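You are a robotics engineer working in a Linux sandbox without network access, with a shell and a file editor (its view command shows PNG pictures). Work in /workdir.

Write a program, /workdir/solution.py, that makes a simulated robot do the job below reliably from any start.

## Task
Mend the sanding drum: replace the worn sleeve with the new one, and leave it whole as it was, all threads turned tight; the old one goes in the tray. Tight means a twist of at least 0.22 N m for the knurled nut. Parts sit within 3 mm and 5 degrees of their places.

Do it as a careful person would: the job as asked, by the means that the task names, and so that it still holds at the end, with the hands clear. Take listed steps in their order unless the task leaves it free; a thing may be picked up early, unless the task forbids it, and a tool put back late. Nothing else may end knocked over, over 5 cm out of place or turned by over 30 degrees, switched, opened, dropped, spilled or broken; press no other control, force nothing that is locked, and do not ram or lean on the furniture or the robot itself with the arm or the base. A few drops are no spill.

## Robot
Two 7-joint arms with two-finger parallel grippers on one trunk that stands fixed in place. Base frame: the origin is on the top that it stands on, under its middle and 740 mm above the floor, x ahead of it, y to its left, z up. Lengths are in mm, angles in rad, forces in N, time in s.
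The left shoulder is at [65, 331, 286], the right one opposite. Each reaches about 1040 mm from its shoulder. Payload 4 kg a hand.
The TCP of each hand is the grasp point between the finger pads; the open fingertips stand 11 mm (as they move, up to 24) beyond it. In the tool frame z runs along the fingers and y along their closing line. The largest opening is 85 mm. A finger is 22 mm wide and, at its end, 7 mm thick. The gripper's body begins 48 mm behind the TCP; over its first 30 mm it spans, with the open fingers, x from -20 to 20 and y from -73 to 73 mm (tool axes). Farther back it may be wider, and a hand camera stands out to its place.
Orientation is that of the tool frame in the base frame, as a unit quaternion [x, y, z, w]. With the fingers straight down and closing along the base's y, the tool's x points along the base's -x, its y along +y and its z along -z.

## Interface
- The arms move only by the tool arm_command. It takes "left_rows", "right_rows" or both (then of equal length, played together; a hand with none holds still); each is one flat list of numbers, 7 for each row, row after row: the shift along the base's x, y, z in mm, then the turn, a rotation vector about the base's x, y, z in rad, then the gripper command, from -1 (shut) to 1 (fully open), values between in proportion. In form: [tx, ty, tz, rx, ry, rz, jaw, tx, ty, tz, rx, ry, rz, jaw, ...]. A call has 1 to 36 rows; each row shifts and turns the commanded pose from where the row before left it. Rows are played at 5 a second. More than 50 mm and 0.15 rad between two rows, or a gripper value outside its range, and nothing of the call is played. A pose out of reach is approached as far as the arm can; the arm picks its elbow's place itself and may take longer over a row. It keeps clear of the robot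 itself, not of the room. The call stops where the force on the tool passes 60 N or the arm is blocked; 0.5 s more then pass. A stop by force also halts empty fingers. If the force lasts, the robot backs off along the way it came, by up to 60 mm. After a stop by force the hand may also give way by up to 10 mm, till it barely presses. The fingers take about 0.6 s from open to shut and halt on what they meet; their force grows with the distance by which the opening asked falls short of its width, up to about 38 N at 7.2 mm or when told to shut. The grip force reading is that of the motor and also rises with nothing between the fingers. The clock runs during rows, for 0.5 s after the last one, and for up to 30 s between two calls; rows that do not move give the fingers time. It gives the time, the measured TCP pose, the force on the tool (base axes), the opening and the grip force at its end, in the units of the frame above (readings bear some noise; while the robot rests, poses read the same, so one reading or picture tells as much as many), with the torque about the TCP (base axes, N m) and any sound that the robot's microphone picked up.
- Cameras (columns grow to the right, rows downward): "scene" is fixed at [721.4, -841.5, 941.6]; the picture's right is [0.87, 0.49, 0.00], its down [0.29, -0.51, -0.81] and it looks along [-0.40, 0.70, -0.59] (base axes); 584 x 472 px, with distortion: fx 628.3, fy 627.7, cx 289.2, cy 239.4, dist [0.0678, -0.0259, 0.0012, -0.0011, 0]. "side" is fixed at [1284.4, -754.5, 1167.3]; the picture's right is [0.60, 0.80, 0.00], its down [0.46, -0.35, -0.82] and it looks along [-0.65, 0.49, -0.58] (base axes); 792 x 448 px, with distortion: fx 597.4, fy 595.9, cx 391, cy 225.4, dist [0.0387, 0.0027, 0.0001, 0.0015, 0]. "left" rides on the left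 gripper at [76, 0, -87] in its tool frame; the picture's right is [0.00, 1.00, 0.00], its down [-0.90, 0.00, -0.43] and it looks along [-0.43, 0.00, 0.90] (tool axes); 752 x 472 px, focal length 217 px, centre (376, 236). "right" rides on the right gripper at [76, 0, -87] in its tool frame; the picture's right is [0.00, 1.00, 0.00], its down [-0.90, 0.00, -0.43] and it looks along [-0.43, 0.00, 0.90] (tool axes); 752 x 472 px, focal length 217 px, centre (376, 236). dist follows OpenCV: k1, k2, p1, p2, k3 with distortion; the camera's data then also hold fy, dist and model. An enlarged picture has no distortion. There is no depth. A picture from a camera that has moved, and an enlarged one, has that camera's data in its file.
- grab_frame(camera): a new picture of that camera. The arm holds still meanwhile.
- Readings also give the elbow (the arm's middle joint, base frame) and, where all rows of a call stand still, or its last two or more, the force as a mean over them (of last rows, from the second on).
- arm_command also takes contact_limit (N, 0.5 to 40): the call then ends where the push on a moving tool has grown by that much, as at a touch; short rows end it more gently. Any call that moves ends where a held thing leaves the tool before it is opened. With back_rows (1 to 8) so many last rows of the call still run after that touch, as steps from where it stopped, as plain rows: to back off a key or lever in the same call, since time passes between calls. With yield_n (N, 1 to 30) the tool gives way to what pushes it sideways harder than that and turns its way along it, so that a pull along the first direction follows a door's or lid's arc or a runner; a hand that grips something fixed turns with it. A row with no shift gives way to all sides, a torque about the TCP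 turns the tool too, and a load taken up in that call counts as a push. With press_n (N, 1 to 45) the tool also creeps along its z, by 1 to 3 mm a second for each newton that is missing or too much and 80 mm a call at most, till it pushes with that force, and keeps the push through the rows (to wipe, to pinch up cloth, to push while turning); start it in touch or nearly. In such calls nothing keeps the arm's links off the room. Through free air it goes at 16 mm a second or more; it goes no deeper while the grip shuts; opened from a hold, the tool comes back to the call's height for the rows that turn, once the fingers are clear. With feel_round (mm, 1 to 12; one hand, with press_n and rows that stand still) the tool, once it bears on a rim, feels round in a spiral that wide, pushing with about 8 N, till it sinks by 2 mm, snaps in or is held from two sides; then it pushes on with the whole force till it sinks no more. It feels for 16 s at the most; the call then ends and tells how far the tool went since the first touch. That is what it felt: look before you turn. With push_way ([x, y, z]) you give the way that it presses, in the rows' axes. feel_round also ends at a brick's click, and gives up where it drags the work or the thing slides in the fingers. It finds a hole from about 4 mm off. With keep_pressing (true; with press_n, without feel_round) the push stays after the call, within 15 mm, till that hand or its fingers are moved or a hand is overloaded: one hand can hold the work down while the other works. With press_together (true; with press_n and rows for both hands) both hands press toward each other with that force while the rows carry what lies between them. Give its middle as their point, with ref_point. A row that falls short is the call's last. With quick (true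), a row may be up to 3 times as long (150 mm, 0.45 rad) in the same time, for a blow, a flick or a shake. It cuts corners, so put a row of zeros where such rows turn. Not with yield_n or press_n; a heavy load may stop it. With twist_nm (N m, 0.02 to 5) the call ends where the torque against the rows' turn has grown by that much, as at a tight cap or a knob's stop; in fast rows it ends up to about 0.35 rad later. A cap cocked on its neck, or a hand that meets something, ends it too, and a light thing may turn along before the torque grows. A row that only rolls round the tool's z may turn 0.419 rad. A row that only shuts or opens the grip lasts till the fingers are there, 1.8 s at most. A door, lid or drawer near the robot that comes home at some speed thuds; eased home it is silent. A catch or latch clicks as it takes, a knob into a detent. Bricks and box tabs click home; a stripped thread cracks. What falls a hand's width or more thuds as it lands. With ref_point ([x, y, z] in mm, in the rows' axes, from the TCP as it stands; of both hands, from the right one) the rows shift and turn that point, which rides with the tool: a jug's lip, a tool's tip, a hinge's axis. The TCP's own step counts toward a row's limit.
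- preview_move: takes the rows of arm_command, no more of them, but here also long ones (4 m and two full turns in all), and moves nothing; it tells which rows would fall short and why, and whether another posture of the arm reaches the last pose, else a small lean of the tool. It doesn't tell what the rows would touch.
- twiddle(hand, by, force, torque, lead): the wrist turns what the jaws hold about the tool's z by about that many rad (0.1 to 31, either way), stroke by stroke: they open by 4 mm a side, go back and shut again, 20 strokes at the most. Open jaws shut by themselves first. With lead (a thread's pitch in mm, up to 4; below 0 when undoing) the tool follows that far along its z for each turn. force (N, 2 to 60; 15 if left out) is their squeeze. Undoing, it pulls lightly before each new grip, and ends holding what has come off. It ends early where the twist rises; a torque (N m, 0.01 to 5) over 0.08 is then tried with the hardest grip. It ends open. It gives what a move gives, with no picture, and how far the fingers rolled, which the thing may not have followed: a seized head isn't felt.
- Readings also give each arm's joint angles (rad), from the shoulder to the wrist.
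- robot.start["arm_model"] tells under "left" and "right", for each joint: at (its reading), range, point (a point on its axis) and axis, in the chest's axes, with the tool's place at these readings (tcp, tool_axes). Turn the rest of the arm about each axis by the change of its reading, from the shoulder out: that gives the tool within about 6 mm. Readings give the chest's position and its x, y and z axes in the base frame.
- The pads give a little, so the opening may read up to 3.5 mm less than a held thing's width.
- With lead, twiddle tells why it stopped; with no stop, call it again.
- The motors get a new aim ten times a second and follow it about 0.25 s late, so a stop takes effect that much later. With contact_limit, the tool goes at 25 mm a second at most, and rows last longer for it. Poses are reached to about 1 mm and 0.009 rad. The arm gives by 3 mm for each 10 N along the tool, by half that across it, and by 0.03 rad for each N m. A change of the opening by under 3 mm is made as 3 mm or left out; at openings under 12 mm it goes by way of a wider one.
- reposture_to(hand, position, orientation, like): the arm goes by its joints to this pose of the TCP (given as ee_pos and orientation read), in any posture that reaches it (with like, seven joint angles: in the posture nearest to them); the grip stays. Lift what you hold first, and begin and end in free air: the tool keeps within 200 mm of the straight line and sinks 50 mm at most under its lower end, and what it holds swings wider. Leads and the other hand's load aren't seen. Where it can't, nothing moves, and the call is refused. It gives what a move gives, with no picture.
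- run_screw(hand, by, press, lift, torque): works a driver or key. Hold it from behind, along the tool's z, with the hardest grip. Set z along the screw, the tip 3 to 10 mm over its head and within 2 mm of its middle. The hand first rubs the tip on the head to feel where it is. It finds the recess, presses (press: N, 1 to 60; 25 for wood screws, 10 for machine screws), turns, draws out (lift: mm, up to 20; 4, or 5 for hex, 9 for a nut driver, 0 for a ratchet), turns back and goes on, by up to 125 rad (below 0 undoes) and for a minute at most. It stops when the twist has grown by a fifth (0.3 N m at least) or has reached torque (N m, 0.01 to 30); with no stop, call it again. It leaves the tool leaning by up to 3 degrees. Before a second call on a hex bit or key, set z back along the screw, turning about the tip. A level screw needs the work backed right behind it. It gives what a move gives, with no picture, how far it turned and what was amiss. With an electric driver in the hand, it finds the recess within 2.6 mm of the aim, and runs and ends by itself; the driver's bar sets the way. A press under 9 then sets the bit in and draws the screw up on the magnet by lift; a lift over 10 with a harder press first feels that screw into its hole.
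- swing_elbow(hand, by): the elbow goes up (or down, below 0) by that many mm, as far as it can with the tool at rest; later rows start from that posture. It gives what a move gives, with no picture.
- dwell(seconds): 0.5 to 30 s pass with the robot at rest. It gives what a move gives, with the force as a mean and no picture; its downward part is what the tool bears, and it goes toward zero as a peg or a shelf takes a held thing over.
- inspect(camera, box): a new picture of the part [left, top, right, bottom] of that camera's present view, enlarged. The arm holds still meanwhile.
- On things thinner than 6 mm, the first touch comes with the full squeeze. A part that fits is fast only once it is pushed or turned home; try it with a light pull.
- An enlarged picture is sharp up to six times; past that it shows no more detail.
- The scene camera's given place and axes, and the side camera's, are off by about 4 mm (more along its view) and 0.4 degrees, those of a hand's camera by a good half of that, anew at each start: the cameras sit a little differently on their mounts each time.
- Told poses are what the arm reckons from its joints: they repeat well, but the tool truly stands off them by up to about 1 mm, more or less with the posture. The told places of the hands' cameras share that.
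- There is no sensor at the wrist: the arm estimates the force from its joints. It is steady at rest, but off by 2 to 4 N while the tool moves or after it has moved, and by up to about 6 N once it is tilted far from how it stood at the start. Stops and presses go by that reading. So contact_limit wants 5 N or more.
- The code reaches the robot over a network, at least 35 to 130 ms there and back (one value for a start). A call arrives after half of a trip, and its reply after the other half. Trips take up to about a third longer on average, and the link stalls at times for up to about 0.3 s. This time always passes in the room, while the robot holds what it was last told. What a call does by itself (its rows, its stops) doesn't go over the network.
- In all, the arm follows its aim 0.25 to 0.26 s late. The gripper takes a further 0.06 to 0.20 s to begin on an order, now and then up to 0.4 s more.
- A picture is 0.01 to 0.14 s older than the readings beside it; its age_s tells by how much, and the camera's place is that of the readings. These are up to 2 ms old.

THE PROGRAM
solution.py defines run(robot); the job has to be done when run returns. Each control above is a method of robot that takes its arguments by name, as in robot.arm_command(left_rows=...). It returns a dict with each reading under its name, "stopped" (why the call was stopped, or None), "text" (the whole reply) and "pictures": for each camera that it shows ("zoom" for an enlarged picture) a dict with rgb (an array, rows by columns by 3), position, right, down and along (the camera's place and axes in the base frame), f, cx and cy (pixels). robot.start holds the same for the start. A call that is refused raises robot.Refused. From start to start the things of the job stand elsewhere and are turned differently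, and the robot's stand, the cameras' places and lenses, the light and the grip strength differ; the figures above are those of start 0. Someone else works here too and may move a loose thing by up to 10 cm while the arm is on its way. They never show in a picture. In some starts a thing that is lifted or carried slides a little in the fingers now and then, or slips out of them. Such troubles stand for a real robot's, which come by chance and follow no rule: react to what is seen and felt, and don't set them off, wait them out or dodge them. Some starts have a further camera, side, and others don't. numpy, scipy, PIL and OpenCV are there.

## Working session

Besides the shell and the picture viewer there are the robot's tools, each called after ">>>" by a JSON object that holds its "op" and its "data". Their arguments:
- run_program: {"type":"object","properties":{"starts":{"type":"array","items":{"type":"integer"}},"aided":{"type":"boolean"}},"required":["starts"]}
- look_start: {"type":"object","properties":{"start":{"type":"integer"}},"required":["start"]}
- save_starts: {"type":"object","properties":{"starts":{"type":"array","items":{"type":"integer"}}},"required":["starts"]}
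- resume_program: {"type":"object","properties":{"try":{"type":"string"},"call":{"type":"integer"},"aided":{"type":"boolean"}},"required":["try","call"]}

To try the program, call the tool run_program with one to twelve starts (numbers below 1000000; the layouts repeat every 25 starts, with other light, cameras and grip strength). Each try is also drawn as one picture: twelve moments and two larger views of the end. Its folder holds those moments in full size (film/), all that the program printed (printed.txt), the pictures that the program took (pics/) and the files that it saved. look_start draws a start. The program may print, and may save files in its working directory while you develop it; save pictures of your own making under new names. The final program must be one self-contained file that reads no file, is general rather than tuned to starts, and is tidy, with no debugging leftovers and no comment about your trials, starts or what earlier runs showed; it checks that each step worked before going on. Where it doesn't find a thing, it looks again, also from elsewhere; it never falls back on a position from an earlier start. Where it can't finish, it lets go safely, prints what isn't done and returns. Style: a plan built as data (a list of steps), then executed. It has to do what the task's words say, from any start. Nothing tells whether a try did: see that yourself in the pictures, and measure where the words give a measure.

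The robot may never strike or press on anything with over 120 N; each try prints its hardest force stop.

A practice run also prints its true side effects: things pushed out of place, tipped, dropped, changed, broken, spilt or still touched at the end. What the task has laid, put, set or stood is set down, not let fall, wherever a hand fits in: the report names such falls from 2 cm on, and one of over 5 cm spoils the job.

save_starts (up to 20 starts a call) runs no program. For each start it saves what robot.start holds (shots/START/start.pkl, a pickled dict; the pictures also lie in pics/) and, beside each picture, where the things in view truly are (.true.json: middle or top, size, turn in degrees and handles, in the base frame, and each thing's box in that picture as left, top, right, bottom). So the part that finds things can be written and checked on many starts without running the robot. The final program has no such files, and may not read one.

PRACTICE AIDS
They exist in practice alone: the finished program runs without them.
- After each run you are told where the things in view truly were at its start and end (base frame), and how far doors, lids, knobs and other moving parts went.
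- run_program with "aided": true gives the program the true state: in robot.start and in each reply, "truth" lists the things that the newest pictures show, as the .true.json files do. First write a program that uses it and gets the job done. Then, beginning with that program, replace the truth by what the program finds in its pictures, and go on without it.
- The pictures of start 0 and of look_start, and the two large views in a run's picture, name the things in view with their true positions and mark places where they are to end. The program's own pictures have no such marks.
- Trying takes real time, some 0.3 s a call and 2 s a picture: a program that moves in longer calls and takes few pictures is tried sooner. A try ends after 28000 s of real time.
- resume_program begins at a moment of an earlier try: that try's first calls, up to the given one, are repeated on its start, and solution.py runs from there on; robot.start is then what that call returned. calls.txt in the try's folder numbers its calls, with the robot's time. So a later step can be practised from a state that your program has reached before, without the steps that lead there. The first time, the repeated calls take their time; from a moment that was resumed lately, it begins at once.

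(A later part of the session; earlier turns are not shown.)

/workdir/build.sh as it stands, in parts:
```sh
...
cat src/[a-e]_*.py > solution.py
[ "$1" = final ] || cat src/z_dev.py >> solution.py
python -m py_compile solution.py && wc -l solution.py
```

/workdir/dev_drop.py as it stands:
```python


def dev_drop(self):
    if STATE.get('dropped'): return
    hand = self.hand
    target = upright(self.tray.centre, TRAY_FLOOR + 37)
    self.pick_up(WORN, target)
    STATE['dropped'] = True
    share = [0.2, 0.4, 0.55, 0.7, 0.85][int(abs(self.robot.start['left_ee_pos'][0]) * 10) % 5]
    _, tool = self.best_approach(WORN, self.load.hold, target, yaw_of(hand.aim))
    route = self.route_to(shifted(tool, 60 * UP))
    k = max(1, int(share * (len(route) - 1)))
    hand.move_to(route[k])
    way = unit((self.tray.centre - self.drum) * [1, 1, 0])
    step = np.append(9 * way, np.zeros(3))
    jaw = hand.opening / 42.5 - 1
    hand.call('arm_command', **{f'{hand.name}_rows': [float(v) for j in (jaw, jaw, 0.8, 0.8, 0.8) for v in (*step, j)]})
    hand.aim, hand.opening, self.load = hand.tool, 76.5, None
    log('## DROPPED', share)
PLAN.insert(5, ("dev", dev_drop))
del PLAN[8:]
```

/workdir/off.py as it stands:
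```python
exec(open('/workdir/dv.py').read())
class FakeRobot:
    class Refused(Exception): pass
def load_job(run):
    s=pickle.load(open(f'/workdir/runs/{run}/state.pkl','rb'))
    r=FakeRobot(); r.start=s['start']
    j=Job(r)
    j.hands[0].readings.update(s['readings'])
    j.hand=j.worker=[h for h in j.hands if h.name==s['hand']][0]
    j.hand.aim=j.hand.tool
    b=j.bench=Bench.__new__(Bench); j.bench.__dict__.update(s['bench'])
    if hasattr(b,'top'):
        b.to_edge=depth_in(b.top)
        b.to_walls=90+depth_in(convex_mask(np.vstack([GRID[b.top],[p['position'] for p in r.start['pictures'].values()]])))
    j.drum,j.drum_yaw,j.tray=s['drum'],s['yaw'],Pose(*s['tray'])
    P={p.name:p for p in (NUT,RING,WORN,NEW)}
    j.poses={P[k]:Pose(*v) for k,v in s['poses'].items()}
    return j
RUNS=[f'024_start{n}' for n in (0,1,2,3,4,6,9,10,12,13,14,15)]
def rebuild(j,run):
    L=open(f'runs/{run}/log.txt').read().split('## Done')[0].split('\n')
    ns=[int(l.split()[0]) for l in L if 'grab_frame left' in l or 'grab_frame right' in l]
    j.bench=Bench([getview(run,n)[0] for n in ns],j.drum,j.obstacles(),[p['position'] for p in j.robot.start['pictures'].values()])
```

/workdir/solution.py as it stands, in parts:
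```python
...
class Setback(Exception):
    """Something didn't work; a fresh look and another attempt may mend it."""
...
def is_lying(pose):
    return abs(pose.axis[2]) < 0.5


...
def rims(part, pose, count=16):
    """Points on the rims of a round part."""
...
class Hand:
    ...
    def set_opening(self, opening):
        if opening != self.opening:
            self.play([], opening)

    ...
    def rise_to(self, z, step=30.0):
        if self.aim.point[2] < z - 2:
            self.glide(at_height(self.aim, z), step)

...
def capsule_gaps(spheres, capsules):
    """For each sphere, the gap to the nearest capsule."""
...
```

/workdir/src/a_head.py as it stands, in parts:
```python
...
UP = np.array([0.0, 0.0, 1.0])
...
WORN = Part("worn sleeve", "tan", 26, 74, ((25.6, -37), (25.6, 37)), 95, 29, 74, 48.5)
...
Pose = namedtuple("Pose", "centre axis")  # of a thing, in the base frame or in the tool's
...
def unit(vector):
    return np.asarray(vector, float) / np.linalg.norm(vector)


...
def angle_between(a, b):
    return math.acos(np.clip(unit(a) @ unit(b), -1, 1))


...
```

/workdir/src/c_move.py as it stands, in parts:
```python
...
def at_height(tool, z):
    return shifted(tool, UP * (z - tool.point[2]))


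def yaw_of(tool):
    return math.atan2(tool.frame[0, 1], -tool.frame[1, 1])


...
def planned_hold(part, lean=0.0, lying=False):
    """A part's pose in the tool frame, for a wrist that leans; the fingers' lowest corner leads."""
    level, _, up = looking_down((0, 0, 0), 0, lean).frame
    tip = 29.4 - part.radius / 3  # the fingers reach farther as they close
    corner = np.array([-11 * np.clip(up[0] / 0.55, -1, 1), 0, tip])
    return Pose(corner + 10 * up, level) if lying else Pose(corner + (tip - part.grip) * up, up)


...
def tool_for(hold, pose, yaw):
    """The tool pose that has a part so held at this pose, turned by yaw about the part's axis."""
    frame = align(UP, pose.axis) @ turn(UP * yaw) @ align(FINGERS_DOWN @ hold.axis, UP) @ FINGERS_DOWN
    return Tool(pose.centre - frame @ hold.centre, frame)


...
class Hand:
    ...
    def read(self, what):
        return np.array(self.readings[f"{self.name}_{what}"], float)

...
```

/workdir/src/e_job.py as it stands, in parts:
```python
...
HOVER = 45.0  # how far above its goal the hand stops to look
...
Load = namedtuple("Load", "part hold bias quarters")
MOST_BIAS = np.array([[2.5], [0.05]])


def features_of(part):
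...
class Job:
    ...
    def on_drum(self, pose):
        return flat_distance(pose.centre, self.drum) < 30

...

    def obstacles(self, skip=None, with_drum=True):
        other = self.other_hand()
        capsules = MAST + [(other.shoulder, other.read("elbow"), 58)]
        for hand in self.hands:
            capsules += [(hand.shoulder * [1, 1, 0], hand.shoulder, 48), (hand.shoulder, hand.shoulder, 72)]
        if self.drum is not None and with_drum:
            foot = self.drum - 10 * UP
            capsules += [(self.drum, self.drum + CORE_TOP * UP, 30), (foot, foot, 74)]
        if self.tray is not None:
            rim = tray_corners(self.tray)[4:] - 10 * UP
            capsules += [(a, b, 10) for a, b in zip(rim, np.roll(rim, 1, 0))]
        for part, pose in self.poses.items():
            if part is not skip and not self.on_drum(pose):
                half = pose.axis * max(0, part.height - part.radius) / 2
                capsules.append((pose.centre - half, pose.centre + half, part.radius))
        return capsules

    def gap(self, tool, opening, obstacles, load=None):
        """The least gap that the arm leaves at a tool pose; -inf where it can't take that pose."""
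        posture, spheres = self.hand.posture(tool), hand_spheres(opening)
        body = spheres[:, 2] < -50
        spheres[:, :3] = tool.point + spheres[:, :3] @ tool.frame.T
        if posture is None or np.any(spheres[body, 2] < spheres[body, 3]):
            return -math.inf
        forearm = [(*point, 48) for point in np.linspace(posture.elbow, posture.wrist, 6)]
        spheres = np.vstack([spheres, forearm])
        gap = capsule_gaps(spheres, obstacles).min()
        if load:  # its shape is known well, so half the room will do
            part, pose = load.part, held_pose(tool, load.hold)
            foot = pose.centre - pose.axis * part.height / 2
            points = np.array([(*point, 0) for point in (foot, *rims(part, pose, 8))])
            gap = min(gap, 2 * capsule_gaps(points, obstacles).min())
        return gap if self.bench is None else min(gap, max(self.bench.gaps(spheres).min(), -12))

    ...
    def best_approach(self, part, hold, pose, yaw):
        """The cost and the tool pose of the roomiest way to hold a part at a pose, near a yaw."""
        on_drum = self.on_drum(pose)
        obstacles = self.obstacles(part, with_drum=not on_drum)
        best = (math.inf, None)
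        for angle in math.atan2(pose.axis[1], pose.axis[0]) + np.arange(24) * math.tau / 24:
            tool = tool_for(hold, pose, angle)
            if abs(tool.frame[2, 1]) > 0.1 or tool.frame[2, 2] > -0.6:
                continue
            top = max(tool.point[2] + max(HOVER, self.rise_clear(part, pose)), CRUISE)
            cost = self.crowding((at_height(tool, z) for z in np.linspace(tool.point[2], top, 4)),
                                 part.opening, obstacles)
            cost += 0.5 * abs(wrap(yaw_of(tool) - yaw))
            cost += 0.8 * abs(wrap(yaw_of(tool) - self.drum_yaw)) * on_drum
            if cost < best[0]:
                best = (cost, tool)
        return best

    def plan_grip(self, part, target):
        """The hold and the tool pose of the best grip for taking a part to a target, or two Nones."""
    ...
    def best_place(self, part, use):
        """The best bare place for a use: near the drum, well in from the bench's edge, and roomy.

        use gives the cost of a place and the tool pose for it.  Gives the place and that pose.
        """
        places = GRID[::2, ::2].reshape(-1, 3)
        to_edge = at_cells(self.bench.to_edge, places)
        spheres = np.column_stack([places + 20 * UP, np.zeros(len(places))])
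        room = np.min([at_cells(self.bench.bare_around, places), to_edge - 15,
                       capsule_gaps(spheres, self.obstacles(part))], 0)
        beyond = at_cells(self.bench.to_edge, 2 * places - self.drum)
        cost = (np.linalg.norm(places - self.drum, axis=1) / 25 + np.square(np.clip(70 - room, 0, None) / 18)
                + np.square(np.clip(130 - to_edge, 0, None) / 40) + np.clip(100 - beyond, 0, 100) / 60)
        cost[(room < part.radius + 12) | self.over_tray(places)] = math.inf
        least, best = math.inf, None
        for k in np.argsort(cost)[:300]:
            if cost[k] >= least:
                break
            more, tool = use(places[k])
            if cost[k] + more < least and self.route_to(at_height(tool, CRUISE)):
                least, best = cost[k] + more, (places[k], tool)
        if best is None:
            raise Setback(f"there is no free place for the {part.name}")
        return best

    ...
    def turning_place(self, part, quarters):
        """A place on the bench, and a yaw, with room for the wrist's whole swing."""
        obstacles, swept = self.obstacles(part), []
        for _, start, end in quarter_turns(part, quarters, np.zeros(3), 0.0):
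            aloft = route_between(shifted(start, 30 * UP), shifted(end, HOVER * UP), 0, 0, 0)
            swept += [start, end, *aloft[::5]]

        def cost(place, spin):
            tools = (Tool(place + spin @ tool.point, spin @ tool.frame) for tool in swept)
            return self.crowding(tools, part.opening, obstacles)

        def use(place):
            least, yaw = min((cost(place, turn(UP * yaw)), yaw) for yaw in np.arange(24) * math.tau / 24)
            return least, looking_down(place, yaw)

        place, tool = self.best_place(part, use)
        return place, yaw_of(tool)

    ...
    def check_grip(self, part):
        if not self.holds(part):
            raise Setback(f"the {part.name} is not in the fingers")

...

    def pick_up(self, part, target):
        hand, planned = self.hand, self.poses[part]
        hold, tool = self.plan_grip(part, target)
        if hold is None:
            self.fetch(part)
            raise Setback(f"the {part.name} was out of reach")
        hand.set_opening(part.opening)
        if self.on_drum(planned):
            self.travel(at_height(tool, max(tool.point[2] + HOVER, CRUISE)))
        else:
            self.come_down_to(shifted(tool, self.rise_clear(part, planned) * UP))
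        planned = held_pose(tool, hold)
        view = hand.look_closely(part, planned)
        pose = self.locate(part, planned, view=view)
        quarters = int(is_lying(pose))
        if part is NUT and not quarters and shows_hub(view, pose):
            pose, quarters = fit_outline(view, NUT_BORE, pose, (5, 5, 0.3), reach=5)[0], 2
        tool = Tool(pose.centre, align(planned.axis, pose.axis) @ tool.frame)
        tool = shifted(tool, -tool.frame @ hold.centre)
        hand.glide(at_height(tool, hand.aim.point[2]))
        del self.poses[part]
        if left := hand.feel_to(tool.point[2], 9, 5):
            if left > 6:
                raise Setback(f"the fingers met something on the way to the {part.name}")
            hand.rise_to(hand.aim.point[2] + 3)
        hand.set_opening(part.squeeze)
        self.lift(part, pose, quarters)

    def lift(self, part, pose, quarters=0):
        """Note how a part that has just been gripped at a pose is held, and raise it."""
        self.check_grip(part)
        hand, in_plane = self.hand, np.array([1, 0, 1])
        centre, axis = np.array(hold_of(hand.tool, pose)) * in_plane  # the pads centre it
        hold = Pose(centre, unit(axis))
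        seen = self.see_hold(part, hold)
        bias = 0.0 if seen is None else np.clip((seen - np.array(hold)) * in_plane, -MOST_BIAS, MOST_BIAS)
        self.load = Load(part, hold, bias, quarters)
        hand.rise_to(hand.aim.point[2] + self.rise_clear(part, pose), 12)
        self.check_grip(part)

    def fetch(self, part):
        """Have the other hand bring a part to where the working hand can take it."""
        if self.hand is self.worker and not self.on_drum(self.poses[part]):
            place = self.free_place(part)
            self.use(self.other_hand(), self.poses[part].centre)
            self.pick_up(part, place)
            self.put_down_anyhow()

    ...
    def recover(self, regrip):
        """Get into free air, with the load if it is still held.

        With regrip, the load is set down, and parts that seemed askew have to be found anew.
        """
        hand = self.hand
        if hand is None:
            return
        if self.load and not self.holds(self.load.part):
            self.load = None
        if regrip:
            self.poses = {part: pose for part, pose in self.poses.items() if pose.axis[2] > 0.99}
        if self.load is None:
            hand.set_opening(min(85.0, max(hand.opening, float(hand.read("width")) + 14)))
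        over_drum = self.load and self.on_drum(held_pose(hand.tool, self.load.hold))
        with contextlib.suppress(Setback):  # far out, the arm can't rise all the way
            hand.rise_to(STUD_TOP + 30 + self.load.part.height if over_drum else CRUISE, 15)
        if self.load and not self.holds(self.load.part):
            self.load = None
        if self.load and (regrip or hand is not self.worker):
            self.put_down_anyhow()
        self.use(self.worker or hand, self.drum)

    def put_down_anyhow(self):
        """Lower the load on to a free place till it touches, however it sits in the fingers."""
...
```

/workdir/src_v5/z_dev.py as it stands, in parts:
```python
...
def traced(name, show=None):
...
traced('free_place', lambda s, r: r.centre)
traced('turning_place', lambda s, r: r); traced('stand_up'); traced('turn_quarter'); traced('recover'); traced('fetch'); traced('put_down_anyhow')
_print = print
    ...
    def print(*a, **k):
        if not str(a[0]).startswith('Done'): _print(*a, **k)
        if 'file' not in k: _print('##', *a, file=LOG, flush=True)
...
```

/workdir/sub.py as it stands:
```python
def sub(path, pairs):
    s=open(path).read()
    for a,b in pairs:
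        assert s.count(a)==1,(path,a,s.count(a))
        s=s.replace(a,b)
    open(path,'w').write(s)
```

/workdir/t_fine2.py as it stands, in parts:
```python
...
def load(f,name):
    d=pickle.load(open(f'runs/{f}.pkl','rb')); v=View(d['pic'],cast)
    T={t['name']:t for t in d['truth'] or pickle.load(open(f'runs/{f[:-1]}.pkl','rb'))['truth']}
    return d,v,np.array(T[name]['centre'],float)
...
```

```bash
cd /workdir && for r in 022_start11 022_start35 038_start91; do echo == $r; cut -c1-150 runs/$r/printed.txt | uniq -c; done; for r in 105 107 113 114 118; do grep "< whereabouts" runs/044_start$r/log.txt | tail -1 | sed 's/array//g'; done; cat src/b_see.py | sed -n 1,300p
```

```text
== 022_start11
      1 Done: find the drum, the new sleeve and the tray.
      1 Done: measure the drum.
      1 Done: undo the nut.
      1 Setback while trying to set the nut aside: the right arm stopped: stopped (right hand): the held thing left the tool; the commanded pose is now the me
      7 Setback while trying to set the nut aside: the nut was not found.
      1 Not done: set the nut aside; set the ring aside; put the worn sleeve in the tray; see that the core has stayed on the shaft; fit the new sleeve; put t
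      1 drum [150.43 178.95   0.  ] yaw 0.0 cam [-1.04 -0.92 -2.48] calls 285 clock 427.5 real 565
== 022_start35
      1 Done: find the drum, the new sleeve and the tray.
      1 Done: measure the drum.
      1 Done: undo the nut.
      1 Done: set the nut aside.
      1 Done: set the ring aside.
      1 Done: put the worn sleeve in the tray.
      1 Done: see that the core has stayed on the shaft.
      1 Done: fit the new sleeve.
      1 Done: put the ring back.
      1 Setback while trying to put the nut back: the left arm stopped: stopped (left hand): the held thing left the tool; the commanded pose is now the measu
      1 Setback while trying to put the nut back: the nut is not in its place.
      1 Setback while trying to put the nut back: the nut is not where it was expected.
      1 Done: put the nut back.
      8 Setback while trying to tighten the nut: the nut doesn't get tight.
      1 Not done: tighten the nut; check the tray and clear the hand away.
      1 drum [ 100.01 -129.49    0.  ] yaw 0.0 cam [-0.38  0.22 -1.41] calls 414 clock 1210.1 real 1892
== 038_start91
      1 Setback while trying to set the nut aside: the right hand lost its load.
      1 Setback while trying to put the nut back: the nut was out of reach.
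      1 Setback while trying to put the nut back: no free way was found.
      6 Setback while trying to put the nut back: the nut was out of reach.
      1 Not done: put the nut back; tighten the nut; check the tray and clear the hand away.
  < whereabouts (([75.96, -9.15, 25.93]), ([ 0.01,  1.  , -0.  ])) cpu 0.0
  < whereabouts (([ 27.9 , -86.63,  25.89]), ([ 1.  , -0.03,  0.  ])) cpu 0.0
  < whereabouts (([216.24, 254.62,  25.88]), ([ 0.96, -0.29, -0.  ])) cpu 0.0
  < whereabouts (([ 95.89, -32.95,  26.11]), ([ 0.01,  1.  , -0.08])) cpu 0.0
  < whereabouts (([ 74.64, -41.01,  25.91]), ([ 0.84,  0.54, -0.02])) cpu 0.0


# ---------------------------------------------------------------- seeing

def colour_cast(rgb):
    """The tint that a camera gives to grey things."""
    hsv = cv2.cvtColor(rgb, cv2.COLOR_RGB2HSV)
    grey = rgb[(hsv[..., 1] < 55) & (hsv[..., 2] > 30)].astype(float)
    if len(grey) < 500:
        return np.ones(3)
    return np.median(grey / grey.mean(1, keepdims=True), 0)


def likeness(rgb, colour):
    """From 0 to 1: how well each pixel has the named colour."""
    (hue_low, hue_high), (sat_low, sat_high) = COLOURS[colour]
    hue, sat, value = cv2.split(cv2.cvtColor(rgb, cv2.COLOR_RGB2HSV))
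    hue = (hue + 60) % 360 - 60
    if colour == "brass":  # glare bleaches the metal
        glare = rgb[..., :2].min(-1) > 0.88
        hue, sat = np.where(glare, 45, hue), np.where(glare, 0.6, sat)
    margins = [(hue - hue_low) / 8, (hue_high - hue) / 8, (sat - sat_low) / 0.16,
               (sat_high - sat) / 0.16, (value - 0.08) / 0.06]
    return np.clip(np.min(margins, 0) + 0.5, 0, 1).astype(np.float32)


class View:
    """A picture together with its camera."""

    def __init__(self, picture, cast, shift=0.0):
        self.position = np.array(picture["position"], float) + shift
        self.axes = np.array([picture[key] for key in ("right", "down", "along")], float)
        self.focal = np.array([picture["f"], picture.get("fy", picture["f"])], float)
        self.middle = np.array([picture["cx"], picture["cy"]], float)
        self.dist = picture.get("dist")
        self.rgb = cv2.GaussianBlur((picture["rgb"] / (255 * cast)).astype(np.float32), (0, 0), 0.7)
        self.size = np.array(self.rgb.shape[1::-1])
        self._patches = {}

    def _distort(self, xy):
        if self.dist is None:
            return xy
        k1, k2, p1, p2, k3 = self.dist
        x, y = xy[..., 0], xy[..., 1]
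        r2 = np.minimum(x * x + y * y, 1.0)
        gain = 1 + r2 * (k1 + r2 * (k2 + r2 * k3))
        return np.stack([x * gain + 2 * p1 * x * y + p2 * (r2 + 2 * x * x),
                         y * gain + 2 * p2 * x * y + p1 * (r2 + 2 * y * y)], -1)

    def depth(self, points):
        return (points - self.position) @ self.axes[2]

    def project(self, points):
        local = (points - self.position) @ self.axes.T
        return self.middle + self.focal * self._distort(local[..., :2] / np.maximum(local[..., 2:], 1))

    def shows(self, points):
        pixels = self.project(points)
        return (self.depth(points) > 20) & np.all((pixels > 1) & (pixels < self.size - 2), -1)

    def on_plane(self, pixel, z):
        """Where the ray through a pixel meets the level z, or None."""
        seen = (np.asarray(pixel) - self.middle) / self.focal
        ray = np.append(2 * seen - self._distort(seen), 1) @ self.axes
        if ray[2] > -0.1 or self.position[2] < z + 20:
            return None
        return self.position + ray * (z - self.position[2]) / ray[2]

    def sample(self, pixels):
        return cv2.remap(self.rgb, pixels.astype(np.float32), None, cv2.INTER_LINEAR,
                         borderMode=cv2.BORDER_REPLICATE)

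    def patches(self, colour):
        """The convex outlines of all patches of a colour."""
        if colour not in self._patches:
            mask = likeness(self.rgb, colour) > 0.5
            found = outlines(mask)
            if colour == "red":  # from above, a sleeve is mostly its brown inside
                found += outlines(mask | (likeness(self.rgb, "tan") > 0.3), mask)
            self._patches[colour] = found
        return self._patches[colour]


def outlines(mask, seed=None):
    """Convex outlines of the regions of a mask; with seed, of those that hold enough of it."""
    mask = cv2.morphologyEx(mask.astype(np.uint8), cv2.MORPH_CLOSE, np.ones((3, 3), np.uint8))
    count, labels, stats, _ = cv2.connectedComponentsWithStats(mask)
    found = []
    for label in sorted(range(1, count), key=lambda k: -stats[k, 4])[:40]:
        x, y, w, h, area = stats[label]
        region = labels[y:y + h, x:x + w] == label
        if area < 15 or min(w, h) < 4:
            continue
        if seed is None or seed[y:y + h, x:x + w][region].mean() > 0.12:
            found.append(hull(np.argwhere(region)[:, ::-1] + (x, y)))
    return [shape for shape in found if cv2.contourArea(shape) > 10]


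def hull(pixels):
    return cv2.convexHull(np.asarray(pixels, np.float32))[:, 0]


def centroid(shape):
    moments = cv2.moments(shape)
    return np.array([moments["m10"], moments["m01"]]) / max(moments["m00"], 1e-6)


def rims(part, pose, count=16):
    """Points on the rims of a round part."""
    across = unit(np.cross(pose.axis, [1, 0, 0] if abs(pose.axis[0]) < 0.7 else [0, 1, 0]))
    angles = np.linspace(0, math.tau, count, endpoint=False)
    circle = np.outer(np.cos(angles), across) + np.outer(np.sin(angles), np.cross(pose.axis, across))
    profile = KNURL if part is NUT and is_lying(pose) else part.profile
    return np.vstack([pose.centre + r * circle + h * pose.axis for r, h in profile])


def tray_corners(pose):
    """The tray's eight corners; its pose's axis is its long side."""
    frame = np.array([pose.axis, np.cross(UP, pose.axis), UP])
    signs = np.array([(a, b, c) for c in (-1, 1) for a, b in ((-1, -1), (1, -1), (1, 1), (-1, 1))])
    return pose.centre + (signs * TRAY_SIZE / 2) @ frame


def overlap(view, colour, points):
    """From 0 to 1: how well the outline of these points matches a patch of the colour."""
    if view.shows(points).mean() < 0.5 or view.depth(points).min() < 20:
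        return 0.0
    shape = hull(view.project(points))
    area, best = cv2.contourArea(shape), 0.0
    for patch in view.patches(colour):
        patch_area = cv2.contourArea(patch)
        if 0.2 * area < patch_area < 5 * area:
            common = min(cv2.intersectConvexConvex(shape, patch)[0], area, patch_area)
            best = max(best, common / (area + patch_area - common))
    return best


def vacated(view, colour, points):
    """Whether the bare bench shows where a thing with this outline should be."""
    middle = points.mean(0)
    inside = np.vstack([middle + share * (points - middle) for share in (0.4, 0.8)])
    bare = view.shows(inside) & (likeness(view.sample(view.project(inside)[None]), "bench")[0] > 0.5)
    return bare.mean() > 0.2 and overlap(view, colour, points) < 0.72


def guesses(view, colour, points_of, z, axes):
    """For each patch of the colour, the pose at height z that would look most like it."""
    for patch in view.patches(colour):
        middle = view.on_plane(centroid(patch), z)
        if middle is None or flat_distance(middle, (0, 0)) > 1000:
            continue
        options = []
        for axis in axes:
            points = points_of(Pose(middle, axis))
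            drawn = view.on_plane(centroid(hull(view.project(points))), z)
            if drawn is not None:
                pose = Pose(2 * middle - drawn, axis)
                options.append((overlap(view, colour, points_of(pose)), pose))
        if options:
            score, pose = max(options, key=lambda option: option[0])
            if score > 0.4:
                yield pose


def spot(views, features, z, axes=(UP,), accept=None):
    """The pose at height z that the views agree on best, and how well (0 to 1).

    features are pairs of a colour and a function from a pose to the points of that colour.
    The score is that of the second best view, which a drawing of the thing can't satisfy.
    """
    def scores(pose):
        shapes = [(colour, points_of(pose)) for colour, points_of in features]
        return sorted((np.mean([overlap(view, *shape) for shape in shapes]) for view in views),
                      reverse=True)

    def moved(pose, x):
        return Pose(pose.centre + [x[0], x[1], 0], turn(UP * x[2] / 50) @ pose.axis)

    poses = [pose for view in views for pose in guesses(view, *features[0], z, axes)
             if accept is None or accept(pose)]
    if not poses:
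        return None, 0.0
    best = max(poses, key=lambda pose: np.sum(np.square(scores(pose)[:3])) + scores(pose)[:2][-1])
    fit = minimize(lambda x: -np.sum(np.square(scores(moved(best, x)))), np.zeros(3),
                   method="Nelder-Mead",
                   options={"initial_simplex": np.vstack([np.zeros(3), 4 * np.eye(3)]), "maxfev": 60})
    best = moved(best, fit.x)
    return best, scores(best)[:2][-1]


def darkest_dot(views, middle):
    """The place near a point where the views show a dark dot with brass or yellow all round it."""
    steps = np.arange(-130, 131, 2.0)
    points = middle + np.stack(np.meshgrid(steps, steps, [0.0]), -1)[:, :, 0]
    circle = (np.abs(np.hypot(*np.mgrid[-6:7, -6:7]) - 5.5) < 0.5).astype(np.uint8)
    darkness = np.zeros(points.shape[:2])
    for view in views:
        rgb = view.sample(view.project(points))
        around = cv2.erode(rgb[..., 0] * likeness(rgb, "brass"), circle)
        darkness += np.clip(1 - (rgb[..., 0] + 0.02) / (around + 0.02), 0, 1) * view.shows(points)
    return points.reshape(-1, 3)[np.argmax(cv2.blur(darkness, (3, 3)))]


def silhouette(view, part, pose, count=96):
    """Points spread along a part's outline as the view has it, and the outward normals there."""
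    points = rims(part, pose, 72)
    pixels = view.project(points)
    order = cv2.convexHull(pixels.astype(np.float32), returnPoints=False)[:, 0]
    order = np.append(order, order[0])
    way = np.append(0, np.cumsum(np.linalg.norm(np.diff(pixels[order], axis=0), axis=1)))
    stops = np.linspace(0, way[-1], count, endpoint=False)
    points = np.column_stack([np.interp(stops, way, points[order, k]) for k in range(3)])
    pixels = view.project(points)
    tangents = np.roll(pixels, -1, 0) - np.roll(pixels, 1, 0)
    normals = tangents[:, ::-1] * [1, -1] / np.linalg.norm(tangents, axis=1, keepdims=True)
    outward = np.sign(np.sum(normals * (pixels - pixels.mean(0))))
    return points, normals * (-outward if part is NUT_BORE else outward)


def belonging(view, part, pose, rgb):
    """From 0 to 1: how well rows of pixels suit the surface that a part's outline bounds."""
    like = likeness(rgb, part.colour)
    if part is NUT_FACE:  # only its very shade tells it from the yellow tray
        spots = rims(part._replace(profile=((12, 8.5),)), pose, 32)
        shade = np.median(view.sample(view.project(spots)[None])[0], 0)
        red, green, blue = np.moveaxis(np.log((rgb + 0.05) / (shade + 0.05)), -1, 0)
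        light = (red + green) / 2
        like /= 1 + np.sum(np.square([light / 0.3, (red - green) / 0.06, (blue - light) / 0.36]), 0)
    elif part.colour == "brass" and not is_lying(pose):  # the nut's darker side is left out
        like *= rgb[..., 0]
        like /= max(np.median(like.max(1)), 0.1)
    return like


def edge_gaps(view, part, pose, pixels, normals, reach):
    """How far along each normal a part's surface ends (pixels), and whether it does."""
    steps = np.arange(-int(reach) - 4, int(reach) + 5)
    strip = view.sample(pixels[:, None] + steps[:, None] * normals[:, None])
    like = belonging(view, part, pose, strip)
    inside = (like[:, :-8] + like[:, 1:-7] + like[:, 2:-6]) / 3
    outside = (like[:, 6:-2] + like[:, 7:-1] + like[:, 8:]) / 3
    drop = np.clip(inside - outside, 0, 1)
    contrast = np.linalg.norm(strip[:, 5:-3] - strip[:, 3:-5], axis=2)
    strength = drop * np.sqrt(contrast)
    rows, best = np.arange(len(pixels)), np.clip(strength.argmax(1), 1, strength.shape[1] - 2)
    before, peak, after = (strength[rows, best + k] for k in (-1, 0, 1))
    between = np.clip((after - before) / np.maximum(2 * (2 * peak - before - after), 1e-6), -0.5, 0.5)
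    return steps[4:-4][best] + between, drop[rows, best] > 0.25


def fit_outline(view, part, pose, slack, tilt_slack=0.0, reach=8.0):
    """Shift and tilt a part till its outline lies on the picture's edges.

    slack is how far the pose may be off along x, y and z.  Gives the pose, and the share
    of the outline that was found.
    """
    start, change, share = pose, np.zeros(7), 0.0
    swell = 0.25 * (part is NUT)  # its chamfer may look bright or dark, as the light falls
    stiffness = np.diag(1 / np.square(np.maximum([*slack, *[tilt_slack] * 3, swell], 1e-5)))
    for span in (reach, reach, reach * 0.7, reach / 2, reach / 3, 1.5, 1.0, 0.8):
        if view.depth(rims(part, pose)).min() < 20:
            return start, 0.0
        points, normals = silhouette(view, part, pose)
        pixels = view.project(points)
        scale = view.focal[0] / view.depth(points)
        gaps, found = edge_gaps(view, part, pose, pixels + (change[6] * scale)[:, None] * normals,
                                normals, max(3, span * scale.mean()))
        gaps, found = gaps / scale, found & view.shows(points)
        share = np.mean(found & (np.abs(gaps) < 0.6))
        pulls = np.column_stack([np.sum((view.project(points + 0.01 * e) - pixels) * normals, 1)
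                                 for e in np.eye(3)]) / (0.01 * scale[:, None])
        slopes = np.column_stack([pulls, np.cross(points - pose.centre, pulls), np.ones(len(gaps))])
        step = np.zeros(7)
        for _ in range(5):
            weights = found / (1 + np.square((gaps - slopes @ step) / (span / 3))) ** 2
            weighted = slopes.T * weights / max(0.5, span / 3) ** 2
            step = np.linalg.solve(weighted @ slopes + stiffness, weighted @ gaps - stiffness @ change)
        change += step
        pose = Pose(start.centre + change[:3], turn(change[3:6]) @ start.axis)
    return pose, share


def fit_part(view, part, pose, slack):
    """Like fit_outline; where the outline plainly shows the part to be askew, it is taken so."""
    found, share = fit_outline(view, part, pose, slack, 0.3 * is_lying(pose))
    was_askew = 0.1 < abs(pose.axis[2]) < 0.995
    if share < 0.85 or was_askew:
        askew, more = fit_outline(view, part, pose, (8, 8, 10), 0.3)
        plainly = share < 0.55 or abs(math.asin(askew.axis[2]) - math.pi / 2 * (not is_lying(pose))) > 0.1
        if more > share + (0 if was_askew else 0.15) and (plainly or was_askew):
            found, share = askew, more
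    if part is NUT and share < 0.85 and not is_lying(pose):
        return max((found, share), fit_part(view, NUT_FACE, pose, slack), key=lambda fit: fit[1])
    return found, share


def shows_hub(view, pose):
    """Whether a slanting view shows the nut upside down: its bore then ends 5 mm above its rim."""
    bore, share = fit_outline(view, NUT_BORE, pose, (0.3, 0.3, 6), reach=4)
    return share > 0.6 and bore.centre[2] > pose.centre[2] + 2.7
```

```bash
cd /workdir && cat > t22.py <<'E'
exec(open('off.py').read())
C={105:([75.96,-9.15,25.93],[0.01,1,0]),107:([27.9,-86.63,25.89],[1,-0.03,0]),113:([216.24,254.62,25.88],[0.96,-0.29,0]),114:([95.89,-32.95,26.11],[0.01,1,-0.08]),118:([74.64,-41.01,25.91],[0.84,0.54,-0.02])}
for r,(c,a) in C.items():
    j=load_job(f'044_start{r}'); h=j.hand
    pose=Pose(np.array(c),unit(a))
    ends=WORN._replace(radius=37,opening=85,squeeze=71)
    print('==',r)
    for name,part,holds in (('ends',ends,[Pose(d*UP,np.array([0,1.,0])) for d in (20,)]),('cross',WORN,[planned_hold(WORN,l,True) for l in (0,.35,-.35,.5,-.5,.7,-.7)]),('narrow',WORN._replace(opening=62),[planned_hold(WORN,l,True) for l in (0,.35,-.35,.5,-.5,.7,-.7)])):
        best=(-99,)
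        obs=j.obstacles(part)
        for hold in holds:
            for s in (1,-1):
                p=Pose(pose.centre,s*pose.axis)
                for angle in math.atan2(p.axis[1],p.axis[0])+np.arange(24)*math.tau/24:
                    t=tool_for(hold,p,angle)
                    if abs(t.frame[2,1])>0.1 or t.frame[2,2]>-0.6: continue
                    g=[j.gap(at_height(t,z),part.opening,obs) for z in np.linspace(t.point[2],205,4)]
                    if min(g)>best[0]: best=(min(g),np.round(g),round(math.degrees(yaw_of(t))),round(math.degrees(angle_between(-t.frame[:,2],UP))))
        print(name,best)
E
python t22.py
```

```text
== 105
ends (np.float64(-11.085474947664228), array([-11.,   1.,  34.,  47.]), -1, 0)
cross (np.float64(-31.829954872909383), array([-32., -23.,  11.,  24.]), 89, 0)
narrow (np.float64(-31.871069735738907), array([-32., -23.,  17.,  30.]), 89, 0)
== 107
ends (np.float64(-19.933029877760887), array([-20.,  -8.,   5.,  17.]), 88, 15)
cross (np.float64(-15.747420416240782), array([-16.,  -2.,   6.,  14.]), 178, 29)
narrow (np.float64(-16.359946401254053), array([-16.,   3.,  11.,  18.]), 178, 29)
== 113
ends (np.float64(20.653806054377128), array([21., 51., 52., 38.]), 73, 15)
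cross (np.float64(-17.83074476706029), array([-18., -12.,  -7.,   2.]), -17, 40)
narrow (np.float64(-16.065123158764447), array([-16.,  23.,  32.,  40.]), -17, 29)
== 114
ends (np.float64(-11.818571871067178), array([-12.,  -2.,   9.,  21.]), 179, 5)
cross (np.float64(-31.130746253124343), array([-31., -12.,  26.,  48.]), -91, 5)
narrow (np.float64(-31.130746253124343), array([-31., -11.,  26.,  53.]), -91, 5)
== 118
ends (np.float64(0.36435572182831777), array([ 0., 21., 46., 57.]), -57, 1)
cross (np.float64(-21.560028487773398), array([-18., -22.,  13.,  45.]), 33, 41)
narrow (np.float64(-26.5430343014918), array([-18., -27.,  13.,  48.]), 33, 41)
```

```bash
cd /workdir && rm -rf src_v6 && cp -r src src_v6 && python - <<'E'
from sub import sub
sub('src/e_job.py',[
('''MOST_BIAS = np.array([[2.5], [0.05]])
''','''MOST_BIAS = np.array([[2.5], [0.05]])
BY_ENDS = Pose(20 * UP, np.array([0.0, 1.0, 0.0]))  # the hold on a lying sleeve's two rims
'''),
('''            if part is not skip and not self.on_drum(pose):
''','''            if part.name != skip and not self.on_drum(pose):
'''),
('''    def obstacles(self, skip=None, with_drum=True):
''','''    def obstacles(self, skip=None, with_drum=True):
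        """What the arm has to keep off, as capsules; skip names a part to leave out."""
'''),
('self.obstacles(part, with_drum=not on_drum)','self.obstacles(part.name, with_drum=not on_drum)'),
('capsule_gaps(spheres, self.obstacles(part))]','capsule_gaps(spheres, self.obstacles(part.name))]'),
('obstacles, swept = self.obstacles(part), []','obstacles, swept = self.obstacles(part.name), []'),
('''        if load:  # its shape is known well, so half the room will do
''','''        if load:  # its shape is known well, so half the room will do; but it may slide down
'''),
('''            points = np.array([(*point, 0) for point in (foot, *rims(part, pose, 8))])
''','''            points = np.array([(x, y, z - part.height / 4, 0) for x, y, z in (foot, *rims(part, pose, 8))])
'''),
('''    def pick_up(self, part, target):
        hand, planned = self.hand, self.poses[part]
        hold, tool = self.plan_grip(part, target)
        if hold is None:
            self.fetch(part)
            raise Setback(f"the {part.name} was out of reach")
        hand.set_opening(part.opening)
        if self.on_drum(planned):
''','''    def reach_round(self, part, hold, tool):
        """Put the open fingers round a part.  Gives its pose, and the quarter turns that it has fallen."""
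        hand, planned = self.hand, self.poses[part]
        if self.on_drum(planned):
'''),
('''            hand.rise_to(hand.aim.point[2] + 3)
        hand.set_opening(part.squeeze)
        self.lift(part, pose, quarters)
''','''            hand.rise_to(hand.aim.point[2] + 3)
        return pose, quarters

    def pick_up(self, part, target):
        hold, tool = self.plan_grip(part, target)
        if hold is None:
            if not self.pull_clear(part):
                self.fetch(part)
            raise Setback(f"the {part.name} was out of reach")
        self.hand.set_opening(part.opening)
        pose, quarters = self.reach_round(part, hold, tool)
        self.hand.set_opening(part.squeeze)
        self.lift(part, pose, quarters)
'''),
('''    def fetch(self, part):
''','''    def pull_clear(self, part):
        """Take a sleeve that lies in a tight spot by its ends to a free place.  Gives whether it could."""
        hand, pose = self.hand, self.poses[part]
        if part.height < 30 or not is_lying(pose):
            return False
        lengthwise = part._replace(radius=part.height / 2, opening=85, squeeze=part.height - 3)
        _, tool = min((self.best_approach(lengthwise, BY_ENDS, Pose(pose.centre, axis), yaw_of(hand.aim))
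                       for axis in (pose.axis, -pose.axis)), key=lambda approach: approach[0])
        if tool is None:
            return False
        hand.set_opening(lengthwise.opening)
        self.reach_round(part, BY_ENDS, tool)
        hand.set_opening(lengthwise.squeeze)
        self.check_grip(lengthwise)
        self.load = Load(lengthwise, BY_ENDS, 0.0, 1)
        hand.rise_to(hand.aim.point[2] + HOVER, 12)
        self.put_down_anyhow()
        return True

    def fetch(self, part):
'''),
('''        if self.load and (regrip or hand is not self.worker):
''','''        if self.load and (regrip or hand is not self.worker or self.load.hold is BY_ENDS):
'''),
])
sub('src/z_dev.py',[("traced('fetch');","traced('fetch'); traced('pull_clear');")])
E
grep -n "obstacles(" src/e_job.py | head -20; ./build.sh; cat >> solution.py < dev_drop.py; python -m py_compile solution.py
```

```text
64:    def obstacles(self, skip=None, with_drum=True):
110:        hand, start, obstacles = self.hand, self.hand.aim, self.obstacles()
144:        obstacles = self.obstacles(part.name, with_drum=not on_drum)
186:                       capsule_gaps(spheres, self.obstacles(part.name))], 0)
212:        obstacles, swept = self.obstacles(part.name), []
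643:        self.bench = Bench(own, self.drum, self.obstacles(), cameras)
649:        hand, obstacles = self.hand, self.obstacles(with_drum=False)
1701 solution.py
```

>>> {"op": "run_program", "data": {"starts": [105,107,113,114,118,103,106,119,120,121,122,123], "aided": true}}

```text
start 105: the program ran to its end; ended at 344 s after 198 calls; force stops 0; side effects: none; picture: runs/045_start105/film.png
truly, at the start (base frame, mm): new sleeve middle [17.0, 201.0, 37.0], turned 167.0 degrees; guide ring middle [100.0, 130.0, 139.0], turned 90.0 degrees; knurled nut middle [100.0, 130.0, 153.0], turned 90.0 degrees; worn sleeve middle [100.0, 130.0, 95.0], turned 90.0 degrees; tray top [90.0, -140.0, 4.0], turned 90.0 degrees
truly, at the end (base frame, mm): rubber core middle [100.0, 130.0, 96.0], turned 90.0 degrees; new sleeve middle [17.0, 201.0, 37.0], turned 167.0 degrees; guide ring middle [180.0, 240.0, 6.0], turned 105.0 degrees; knurled nut middle [159.0, 19.0, 9.0], turned 128.0 degrees; worn sleeve middle [86.0, -133.0, 41.0], turned 149.0 degrees; tray top [90.0, -138.0, 4.0], turned 90.0 degrees; tray middle [90.0, -138.0, 20.0], turned 90.0 degrees; leaflet middle [-227.0, 265.0, 133.0], turned 100.0 degrees
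Setback while trying to put the worn sleeve in the tray: the worn sleeve was out of reach.
Setback while trying to put the worn sleeve in the tray: the worn sleeve had fallen over, and has been stood up again.

start 107: the program ran to its end; ended at 241 s after 138 calls; force stops 0; side effects: none; picture: runs/045_start107/film.png
truly, at the start (base frame, mm): new sleeve middle [174.0, 213.0, 37.0], turned 0.0 degrees; guide ring middle [100.0, 80.0, 139.0], turned 90.0 degrees; knurled nut middle [100.0, 80.0, 153.0], turned 90.0 degrees; worn sleeve middle [100.0, 80.0, 95.0], turned 90.0 degrees; tray top [90.0, -190.0, 4.0], turned 90.0 degrees
truly, at the end (base frame, mm): rubber core middle [100.0, 80.0, 96.0], turned 90.0 degrees; new sleeve middle [174.0, 213.0, 37.0], turned 0.0 degrees; guide ring middle [201.0, -23.0, 6.0], turned 29.0 degrees; knurled nut middle [19.0, 180.0, 9.0], turned 52.0 degrees; worn sleeve middle [90.0, -192.0, 41.0], turned 151.0 degrees; tray top [90.0, -190.0, 4.0], turned 90.0 degrees; tray middle [90.0, -190.0, 20.0], turned 90.0 degrees; leaflet middle [-278.0, 170.0, 133.0], turned 99.0 degrees

start 113: the program ran to its end; ended at 440 s after 263 calls; force stops 0; side effects: none; picture: runs/045_start113/film.png
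truly, at the start (base frame, mm): new sleeve middle [93.0, 91.0, 37.0], turned 18.0 degrees; guide ring middle [49.0, 191.0, 139.0], turned -135.0 degrees; knurled nut middle [49.0, 191.0, 153.0], turned -135.0 degrees; worn sleeve middle [49.0, 191.0, 95.0], turned -135.0 degrees; tray top [247.0, 375.0, 4.0], turned -135.0 degrees; leaflet middle [328.0, 43.0, 133.0], turned -135.0 degrees; tray middle [247.0, 375.0, 20.0], turned -135.0 degrees
truly, at the end (base frame, mm): rubber core middle [50.0, 191.0, 96.0], turned -135.0 degrees; new sleeve middle [93.0, 91.0, 37.0], turned 18.0 degrees; guide ring middle [199.0, 141.0, 6.0], turned 150.0 degrees; knurled nut middle [179.0, 219.0, 9.0], turned -129.0 degrees; worn sleeve middle [250.0, 374.0, 41.0], turned -108.0 degrees; tray top [248.0, 375.0, 4.0], turned -135.0 degrees; leaflet middle [328.0, 43.0, 133.0], turned -135.0 degrees; tray middle [248.0, 375.0, 20.0], turned -135.0 degrees
Setback while trying to put the worn sleeve in the tray: the worn sleeve is not where it was expected.
Setback while trying to put the worn sleeve in the tray: the worn sleeve was out of reach.

start 114: the program ran to its end; ended at 230 s after 135 calls; force stops 0; side effects: none; picture: runs/045_start114/film.png
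truly, at the start (base frame, mm): new sleeve middle [194.0, -181.0, 37.0], turned -123.0 degrees; guide ring middle [100.0, -130.0, 139.0], turned -90.0 degrees; knurled nut middle [100.0, -130.0, 153.0], turned -90.0 degrees; worn sleeve middle [100.0, -130.0, 95.0], turned -90.0 degrees; tray top [110.0, 140.0, 4.0], turned -90.0 degrees; leaflet middle [443.0, -236.0, 133.0], turned -98.0 degrees
truly, at the end (base frame, mm): rubber core middle [100.0, -130.0, 96.0], turned -90.0 degrees; new sleeve middle [194.0, -181.0, 37.0], turned -123.0 degrees; guide ring middle [221.0, -280.0, 6.0], turned -120.0 degrees; knurled nut middle [200.0, -39.0, 9.0], turned -61.0 degrees; worn sleeve middle [111.0, 142.0, 41.0], turned -133.0 degrees; tray top [110.0, 140.0, 4.0], turned -90.0 degrees; tray middle [110.0, 140.0, 20.0], turned -90.0 degrees; leaflet middle [443.0, -236.0, 133.0], turned -98.0 degrees

start 118: the program ran to its end; ended at 245 s after 137 calls; force stops 0; side effects: none; picture: runs/045_start118/film.png
truly, at the start (base frame, mm): new sleeve middle [153.0, 216.0, 37.0], turned -148.0 degrees; guide ring middle [150.0, 80.0, 139.0], turned 90.0 degrees; knurled nut middle [150.0, 80.0, 153.0], turned 90.0 degrees; worn sleeve middle [150.0, 80.0, 95.0], turned 90.0 degrees; tray top [140.0, -190.0, 4.0], turned 90.0 degrees
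truly, at the end (base frame, mm): rubber core middle [150.0, 80.0, 96.0], turned 90.0 degrees; new sleeve middle [153.0, 216.0, 37.0], turned -148.0 degrees; guide ring middle [179.0, -40.0, 6.0], turned 15.0 degrees; knurled nut middle [39.0, 159.0, 9.0], turned 165.0 degrees; worn sleeve middle [139.0, -190.0, 41.0], turned 74.0 degrees; tray top [140.0, -190.0, 4.0], turned 90.0 degrees; tray middle [140.0, -190.0, 20.0], turned 90.0 degrees; leaflet middle [-221.0, 152.0, 133.0], turned 99.0 degrees

start 103: the program ran to its end; ended at 309 s after 185 calls; force stops 0; side effects: none; picture: runs/045_start103/film.png
truly, at the start (base frame, mm): new sleeve middle [194.0, -428.0, 37.0], turned -174.0 degrees; guide ring middle [100.0, -130.0, 139.0], turned -90.0 degrees; knurled nut middle [100.0, -130.0, 153.0], turned -90.0 degrees; worn sleeve middle [100.0, -130.0, 95.0], turned -90.0 degrees; tray top [110.0, 140.0, 4.0], turned -90.0 degrees; leaflet middle [350.0, -245.0, 133.0], turned -87.0 degrees
truly, at the end (base frame, mm): rubber core middle [100.0, -130.0, 96.0], turned -90.0 degrees; new sleeve middle [194.0, -428.0, 37.0], turned -174.0 degrees; guide ring middle [180.0, -222.0, 6.0], turned -150.0 degrees; knurled nut middle [180.0, -21.0, 9.0], turned 47.0 degrees; worn sleeve middle [108.0, 142.0, 41.0], turned -131.0 degrees; tray top [110.0, 140.0, 4.0], turned -90.0 degrees; leaflet middle [350.0, -245.0, 133.0], turned -87.0 degrees; tray middle [110.0, 140.0, 20.0], turned -90.0 degrees
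Setback while trying to put the worn sleeve in the tray: the worn sleeve was out of reach.
Setback while trying to put the worn sleeve in the tray: the worn sleeve had fallen over, and has been stood up again.

start 106: the program ran to its end; ended at 552 s after 375 calls; force stops 0; side effects: drum nut on the floor; picture: runs/045_start106/film.png
truly, at the start (base frame, mm): new sleeve middle [167.0, 271.0, 37.0], turned -147.0 degrees; guide ring middle [100.0, 130.0, 139.0], turned 90.0 degrees; knurled nut middle [100.0, 130.0, 153.0], turned 90.0 degrees; worn sleeve middle [100.0, 130.0, 95.0], turned 90.0 degrees; tray top [90.0, -140.0, 4.0], turned 90.0 degrees
truly, at the end (base frame, mm): new sleeve middle [167.0, 271.0, 37.0], turned -147.0 degrees; guide ring middle [100.0, 130.0, 139.0], turned 90.0 degrees; knurled nut middle [441.0, -233.0, -731.0], turned -175.0 degrees; worn sleeve middle [100.0, 130.0, 95.0], turned 90.0 degrees; tray top [90.0, -140.0, 4.0], turned 90.0 degrees; tray middle [90.0, -140.0, 20.0], turned 90.0 degrees
Setback while trying to set the nut aside: the right hand lost its load.
Setback while trying to set the nut aside: the nut was not found.
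Setback while trying to set the nut aside: the nut was not found.
Setback while trying to set the nut aside: the nut was not found.
Setback while trying to set the nut aside: the nut was not found.
Setback while trying to set the nut aside: the nut was not found.
Setback while trying to set the nut aside: the nut was not found.
Setback while trying to set the nut aside: the nut was not found.
Not done: set the nut aside; set the ring aside; dev; put the worn sleeve in the tray; see that the core has stayed on the shaft.

start 119: the program ran to its end; ended at 316 s after 171 calls; force stops 0; side effects: none; picture: runs/045_start119/film.png
truly, at the start (base frame, mm): new sleeve middle [254.0, 352.0, 37.0], turned -21.0 degrees; guide ring middle [150.0, 180.0, 139.0], turned 90.0 degrees; knurled nut middle [150.0, 180.0, 153.0], turned 90.0 degrees; worn sleeve middle [150.0, 180.0, 95.0], turned 90.0 degrees; tray top [140.0, -90.0, 4.0], turned 90.0 degrees
truly, at the end (base frame, mm): rubber core middle [150.0, 180.0, 96.0], turned 90.0 degrees; new sleeve middle [254.0, 352.0, 37.0], turned -21.0 degrees; guide ring middle [180.0, 61.0, 6.0], turned 9.0 degrees; knurled nut middle [21.0, 140.0, 9.0], turned 25.0 degrees; worn sleeve middle [139.0, -89.0, 41.0], turned 164.0 degrees; tray top [140.0, -90.0, 4.0], turned 90.0 degrees; tray middle [140.0, -90.0, 20.0], turned 90.0 degrees; leaflet middle [-177.0, 109.0, 133.0], turned 93.0 degrees
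Setback while trying to put the worn sleeve in the tray: the worn sleeve had fallen over, and has been stood up again.

start 120: the program ran to its end; ended at 227 s after 120 calls; force stops 0; side effects: drum sleeve worn was dropped, not set down; picture: runs/045_start120/film.png
truly, at the start (base frame, mm): new sleeve middle [192.0, -307.0, 37.0], turned -57.0 degrees; guide ring middle [100.0, -130.0, 139.0], turned -90.0 degrees; knurled nut middle [100.0, -130.0, 153.0], turned -90.0 degrees; worn sleeve middle [100.0, -130.0, 95.0], turned -90.0 degrees; tray top [110.0, 140.0, 4.0], turned -90.0 degrees; leaflet middle [429.0, -247.0, 133.0], turned -109.0 degrees
truly, at the end (base frame, mm): rubber core middle [100.0, -130.0, 96.0], turned -90.0 degrees; new sleeve middle [192.0, -307.0, 37.0], turned -57.0 degrees; guide ring middle [220.0, -180.0, 6.0], turned -90.0 degrees; knurled nut middle [201.0, -39.0, 9.0], turned -68.0 degrees; worn sleeve middle [110.0, 113.0, 41.0], turned -114.0 degrees; tray top [110.0, 140.0, 4.0], turned -90.0 degrees; tray middle [110.0, 140.0, 20.0], turned -90.0 degrees; leaflet middle [429.0, -247.0, 133.0], turned -109.0 degrees

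start 121: the program ran to its end; ended at 222 s after 115 calls; force stops 0; side effects: drum sleeve worn was dropped, not set down; picture: runs/045_start121/film.png
truly, at the start (base frame, mm): new sleeve middle [192.0, 346.0, 37.0], turned -20.0 degrees; guide ring middle [150.0, 180.0, 139.0], turned 90.0 degrees; knurled nut middle [150.0, 180.0, 153.0], turned 90.0 degrees; worn sleeve middle [150.0, 180.0, 95.0], turned 90.0 degrees; tray top [140.0, -90.0, 4.0], turned 90.0 degrees; tray middle [140.0, -90.0, 20.0], turned 90.0 degrees
truly, at the end (base frame, mm): rubber core middle [150.0, 180.0, 96.0], turned 90.0 degrees; new sleeve middle [192.0, 346.0, 37.0], turned -20.0 degrees; guide ring middle [179.0, 61.0, 6.0], turned 15.0 degrees; knurled nut middle [19.0, 141.0, 9.0], turned 23.0 degrees; worn sleeve middle [141.0, -65.0, 41.0], turned 114.0 degrees; tray top [140.0, -90.0, 4.0], turned 90.0 degrees; tray middle [140.0, -90.0, 20.0], turned 90.0 degrees; leaflet middle [-199.0, 243.0, 133.0], turned 87.0 degrees

start 122: the program ran to its end; ended at 214 s after 116 calls; force stops 0; side effects: drum sleeve worn was dropped, not set down; picture: runs/045_start122/film.png
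truly, at the start (base frame, mm): new sleeve middle [183.0, 301.0, 37.0], turned -15.0 degrees; guide ring middle [100.0, 130.0, 139.0], turned 90.0 degrees; knurled nut middle [100.0, 130.0, 153.0], turned 90.0 degrees; worn sleeve middle [100.0, 130.0, 95.0], turned 90.0 degrees; tray top [90.0, -140.0, 4.0], turned 90.0 degrees
truly, at the end (base frame, mm): rubber core middle [100.0, 130.0, 96.0], turned 90.0 degrees; new sleeve middle [183.0, 301.0, 37.0], turned -15.0 degrees; guide ring middle [-40.0, 180.0, 6.0], turned 105.0 degrees; knurled nut middle [160.0, 19.0, 9.0], turned 127.0 degrees; worn sleeve middle [89.0, -114.0, 41.0], turned 126.0 degrees; tray top [90.0, -140.0, 4.0], turned 90.0 degrees; leaflet middle [-212.0, 121.0, 133.0], turned 83.0 degrees; tray middle [90.0, -140.0, 20.0], turned 90.0 degrees

start 123: the program ran to its end; ended at 382 s after 174 calls; force stops 0; side effects: drum sleeve worn was dropped, not set down; picture: runs/045_start123/film.png
truly, at the start (base frame, mm): new sleeve middle [155.0, 30.0, 37.0], turned 105.0 degrees; guide ring middle [100.0, 130.0, 139.0], turned 90.0 degrees; knurled nut middle [100.0, 130.0, 153.0], turned 90.0 degrees; worn sleeve middle [100.0, 130.0, 95.0], turned 90.0 degrees; tray top [90.0, -140.0, 4.0], turned 90.0 degrees
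truly, at the end (base frame, mm): rubber core middle [100.0, 130.0, 96.0], turned 90.0 degrees; new sleeve middle [155.0, 30.0, 37.0], turned 105.0 degrees; guide ring middle [-39.0, 161.0, 6.0], turned 45.0 degrees; knurled nut middle [180.0, 240.0, 9.0], turned 88.0 degrees; worn sleeve middle [86.0, 45.0, 31.0], turned 145.0 degrees; tray top [90.0, -140.0, 4.0], turned 90.0 degrees; tray middle [90.0, -140.0, 20.0], turned 90.0 degrees
Setback while trying to put the worn sleeve in the tray: the worn sleeve was out of reach.
Setback while trying to put the worn sleeve in the tray: the worn sleeve was out of reach.
Setback while trying to put the worn sleeve in the tray: the worn sleeve was out of reach.
Setback while trying to put the worn sleeve in the tray: the worn sleeve was out of reach.
Setback while trying to put the worn sleeve in the tray: the worn sleeve was out of reach.
Setback while trying to put the worn sleeve in the tray: the worn sleeve was out of reach.
Setback while trying to put the worn sleeve in the tray: the worn sleeve was out of reach.
Setback while trying to put the worn sleeve in the tray: the worn sleeve was out of reach.
Not done: put the worn sleeve in the tray; see that the core has stayed on the shaft.
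```

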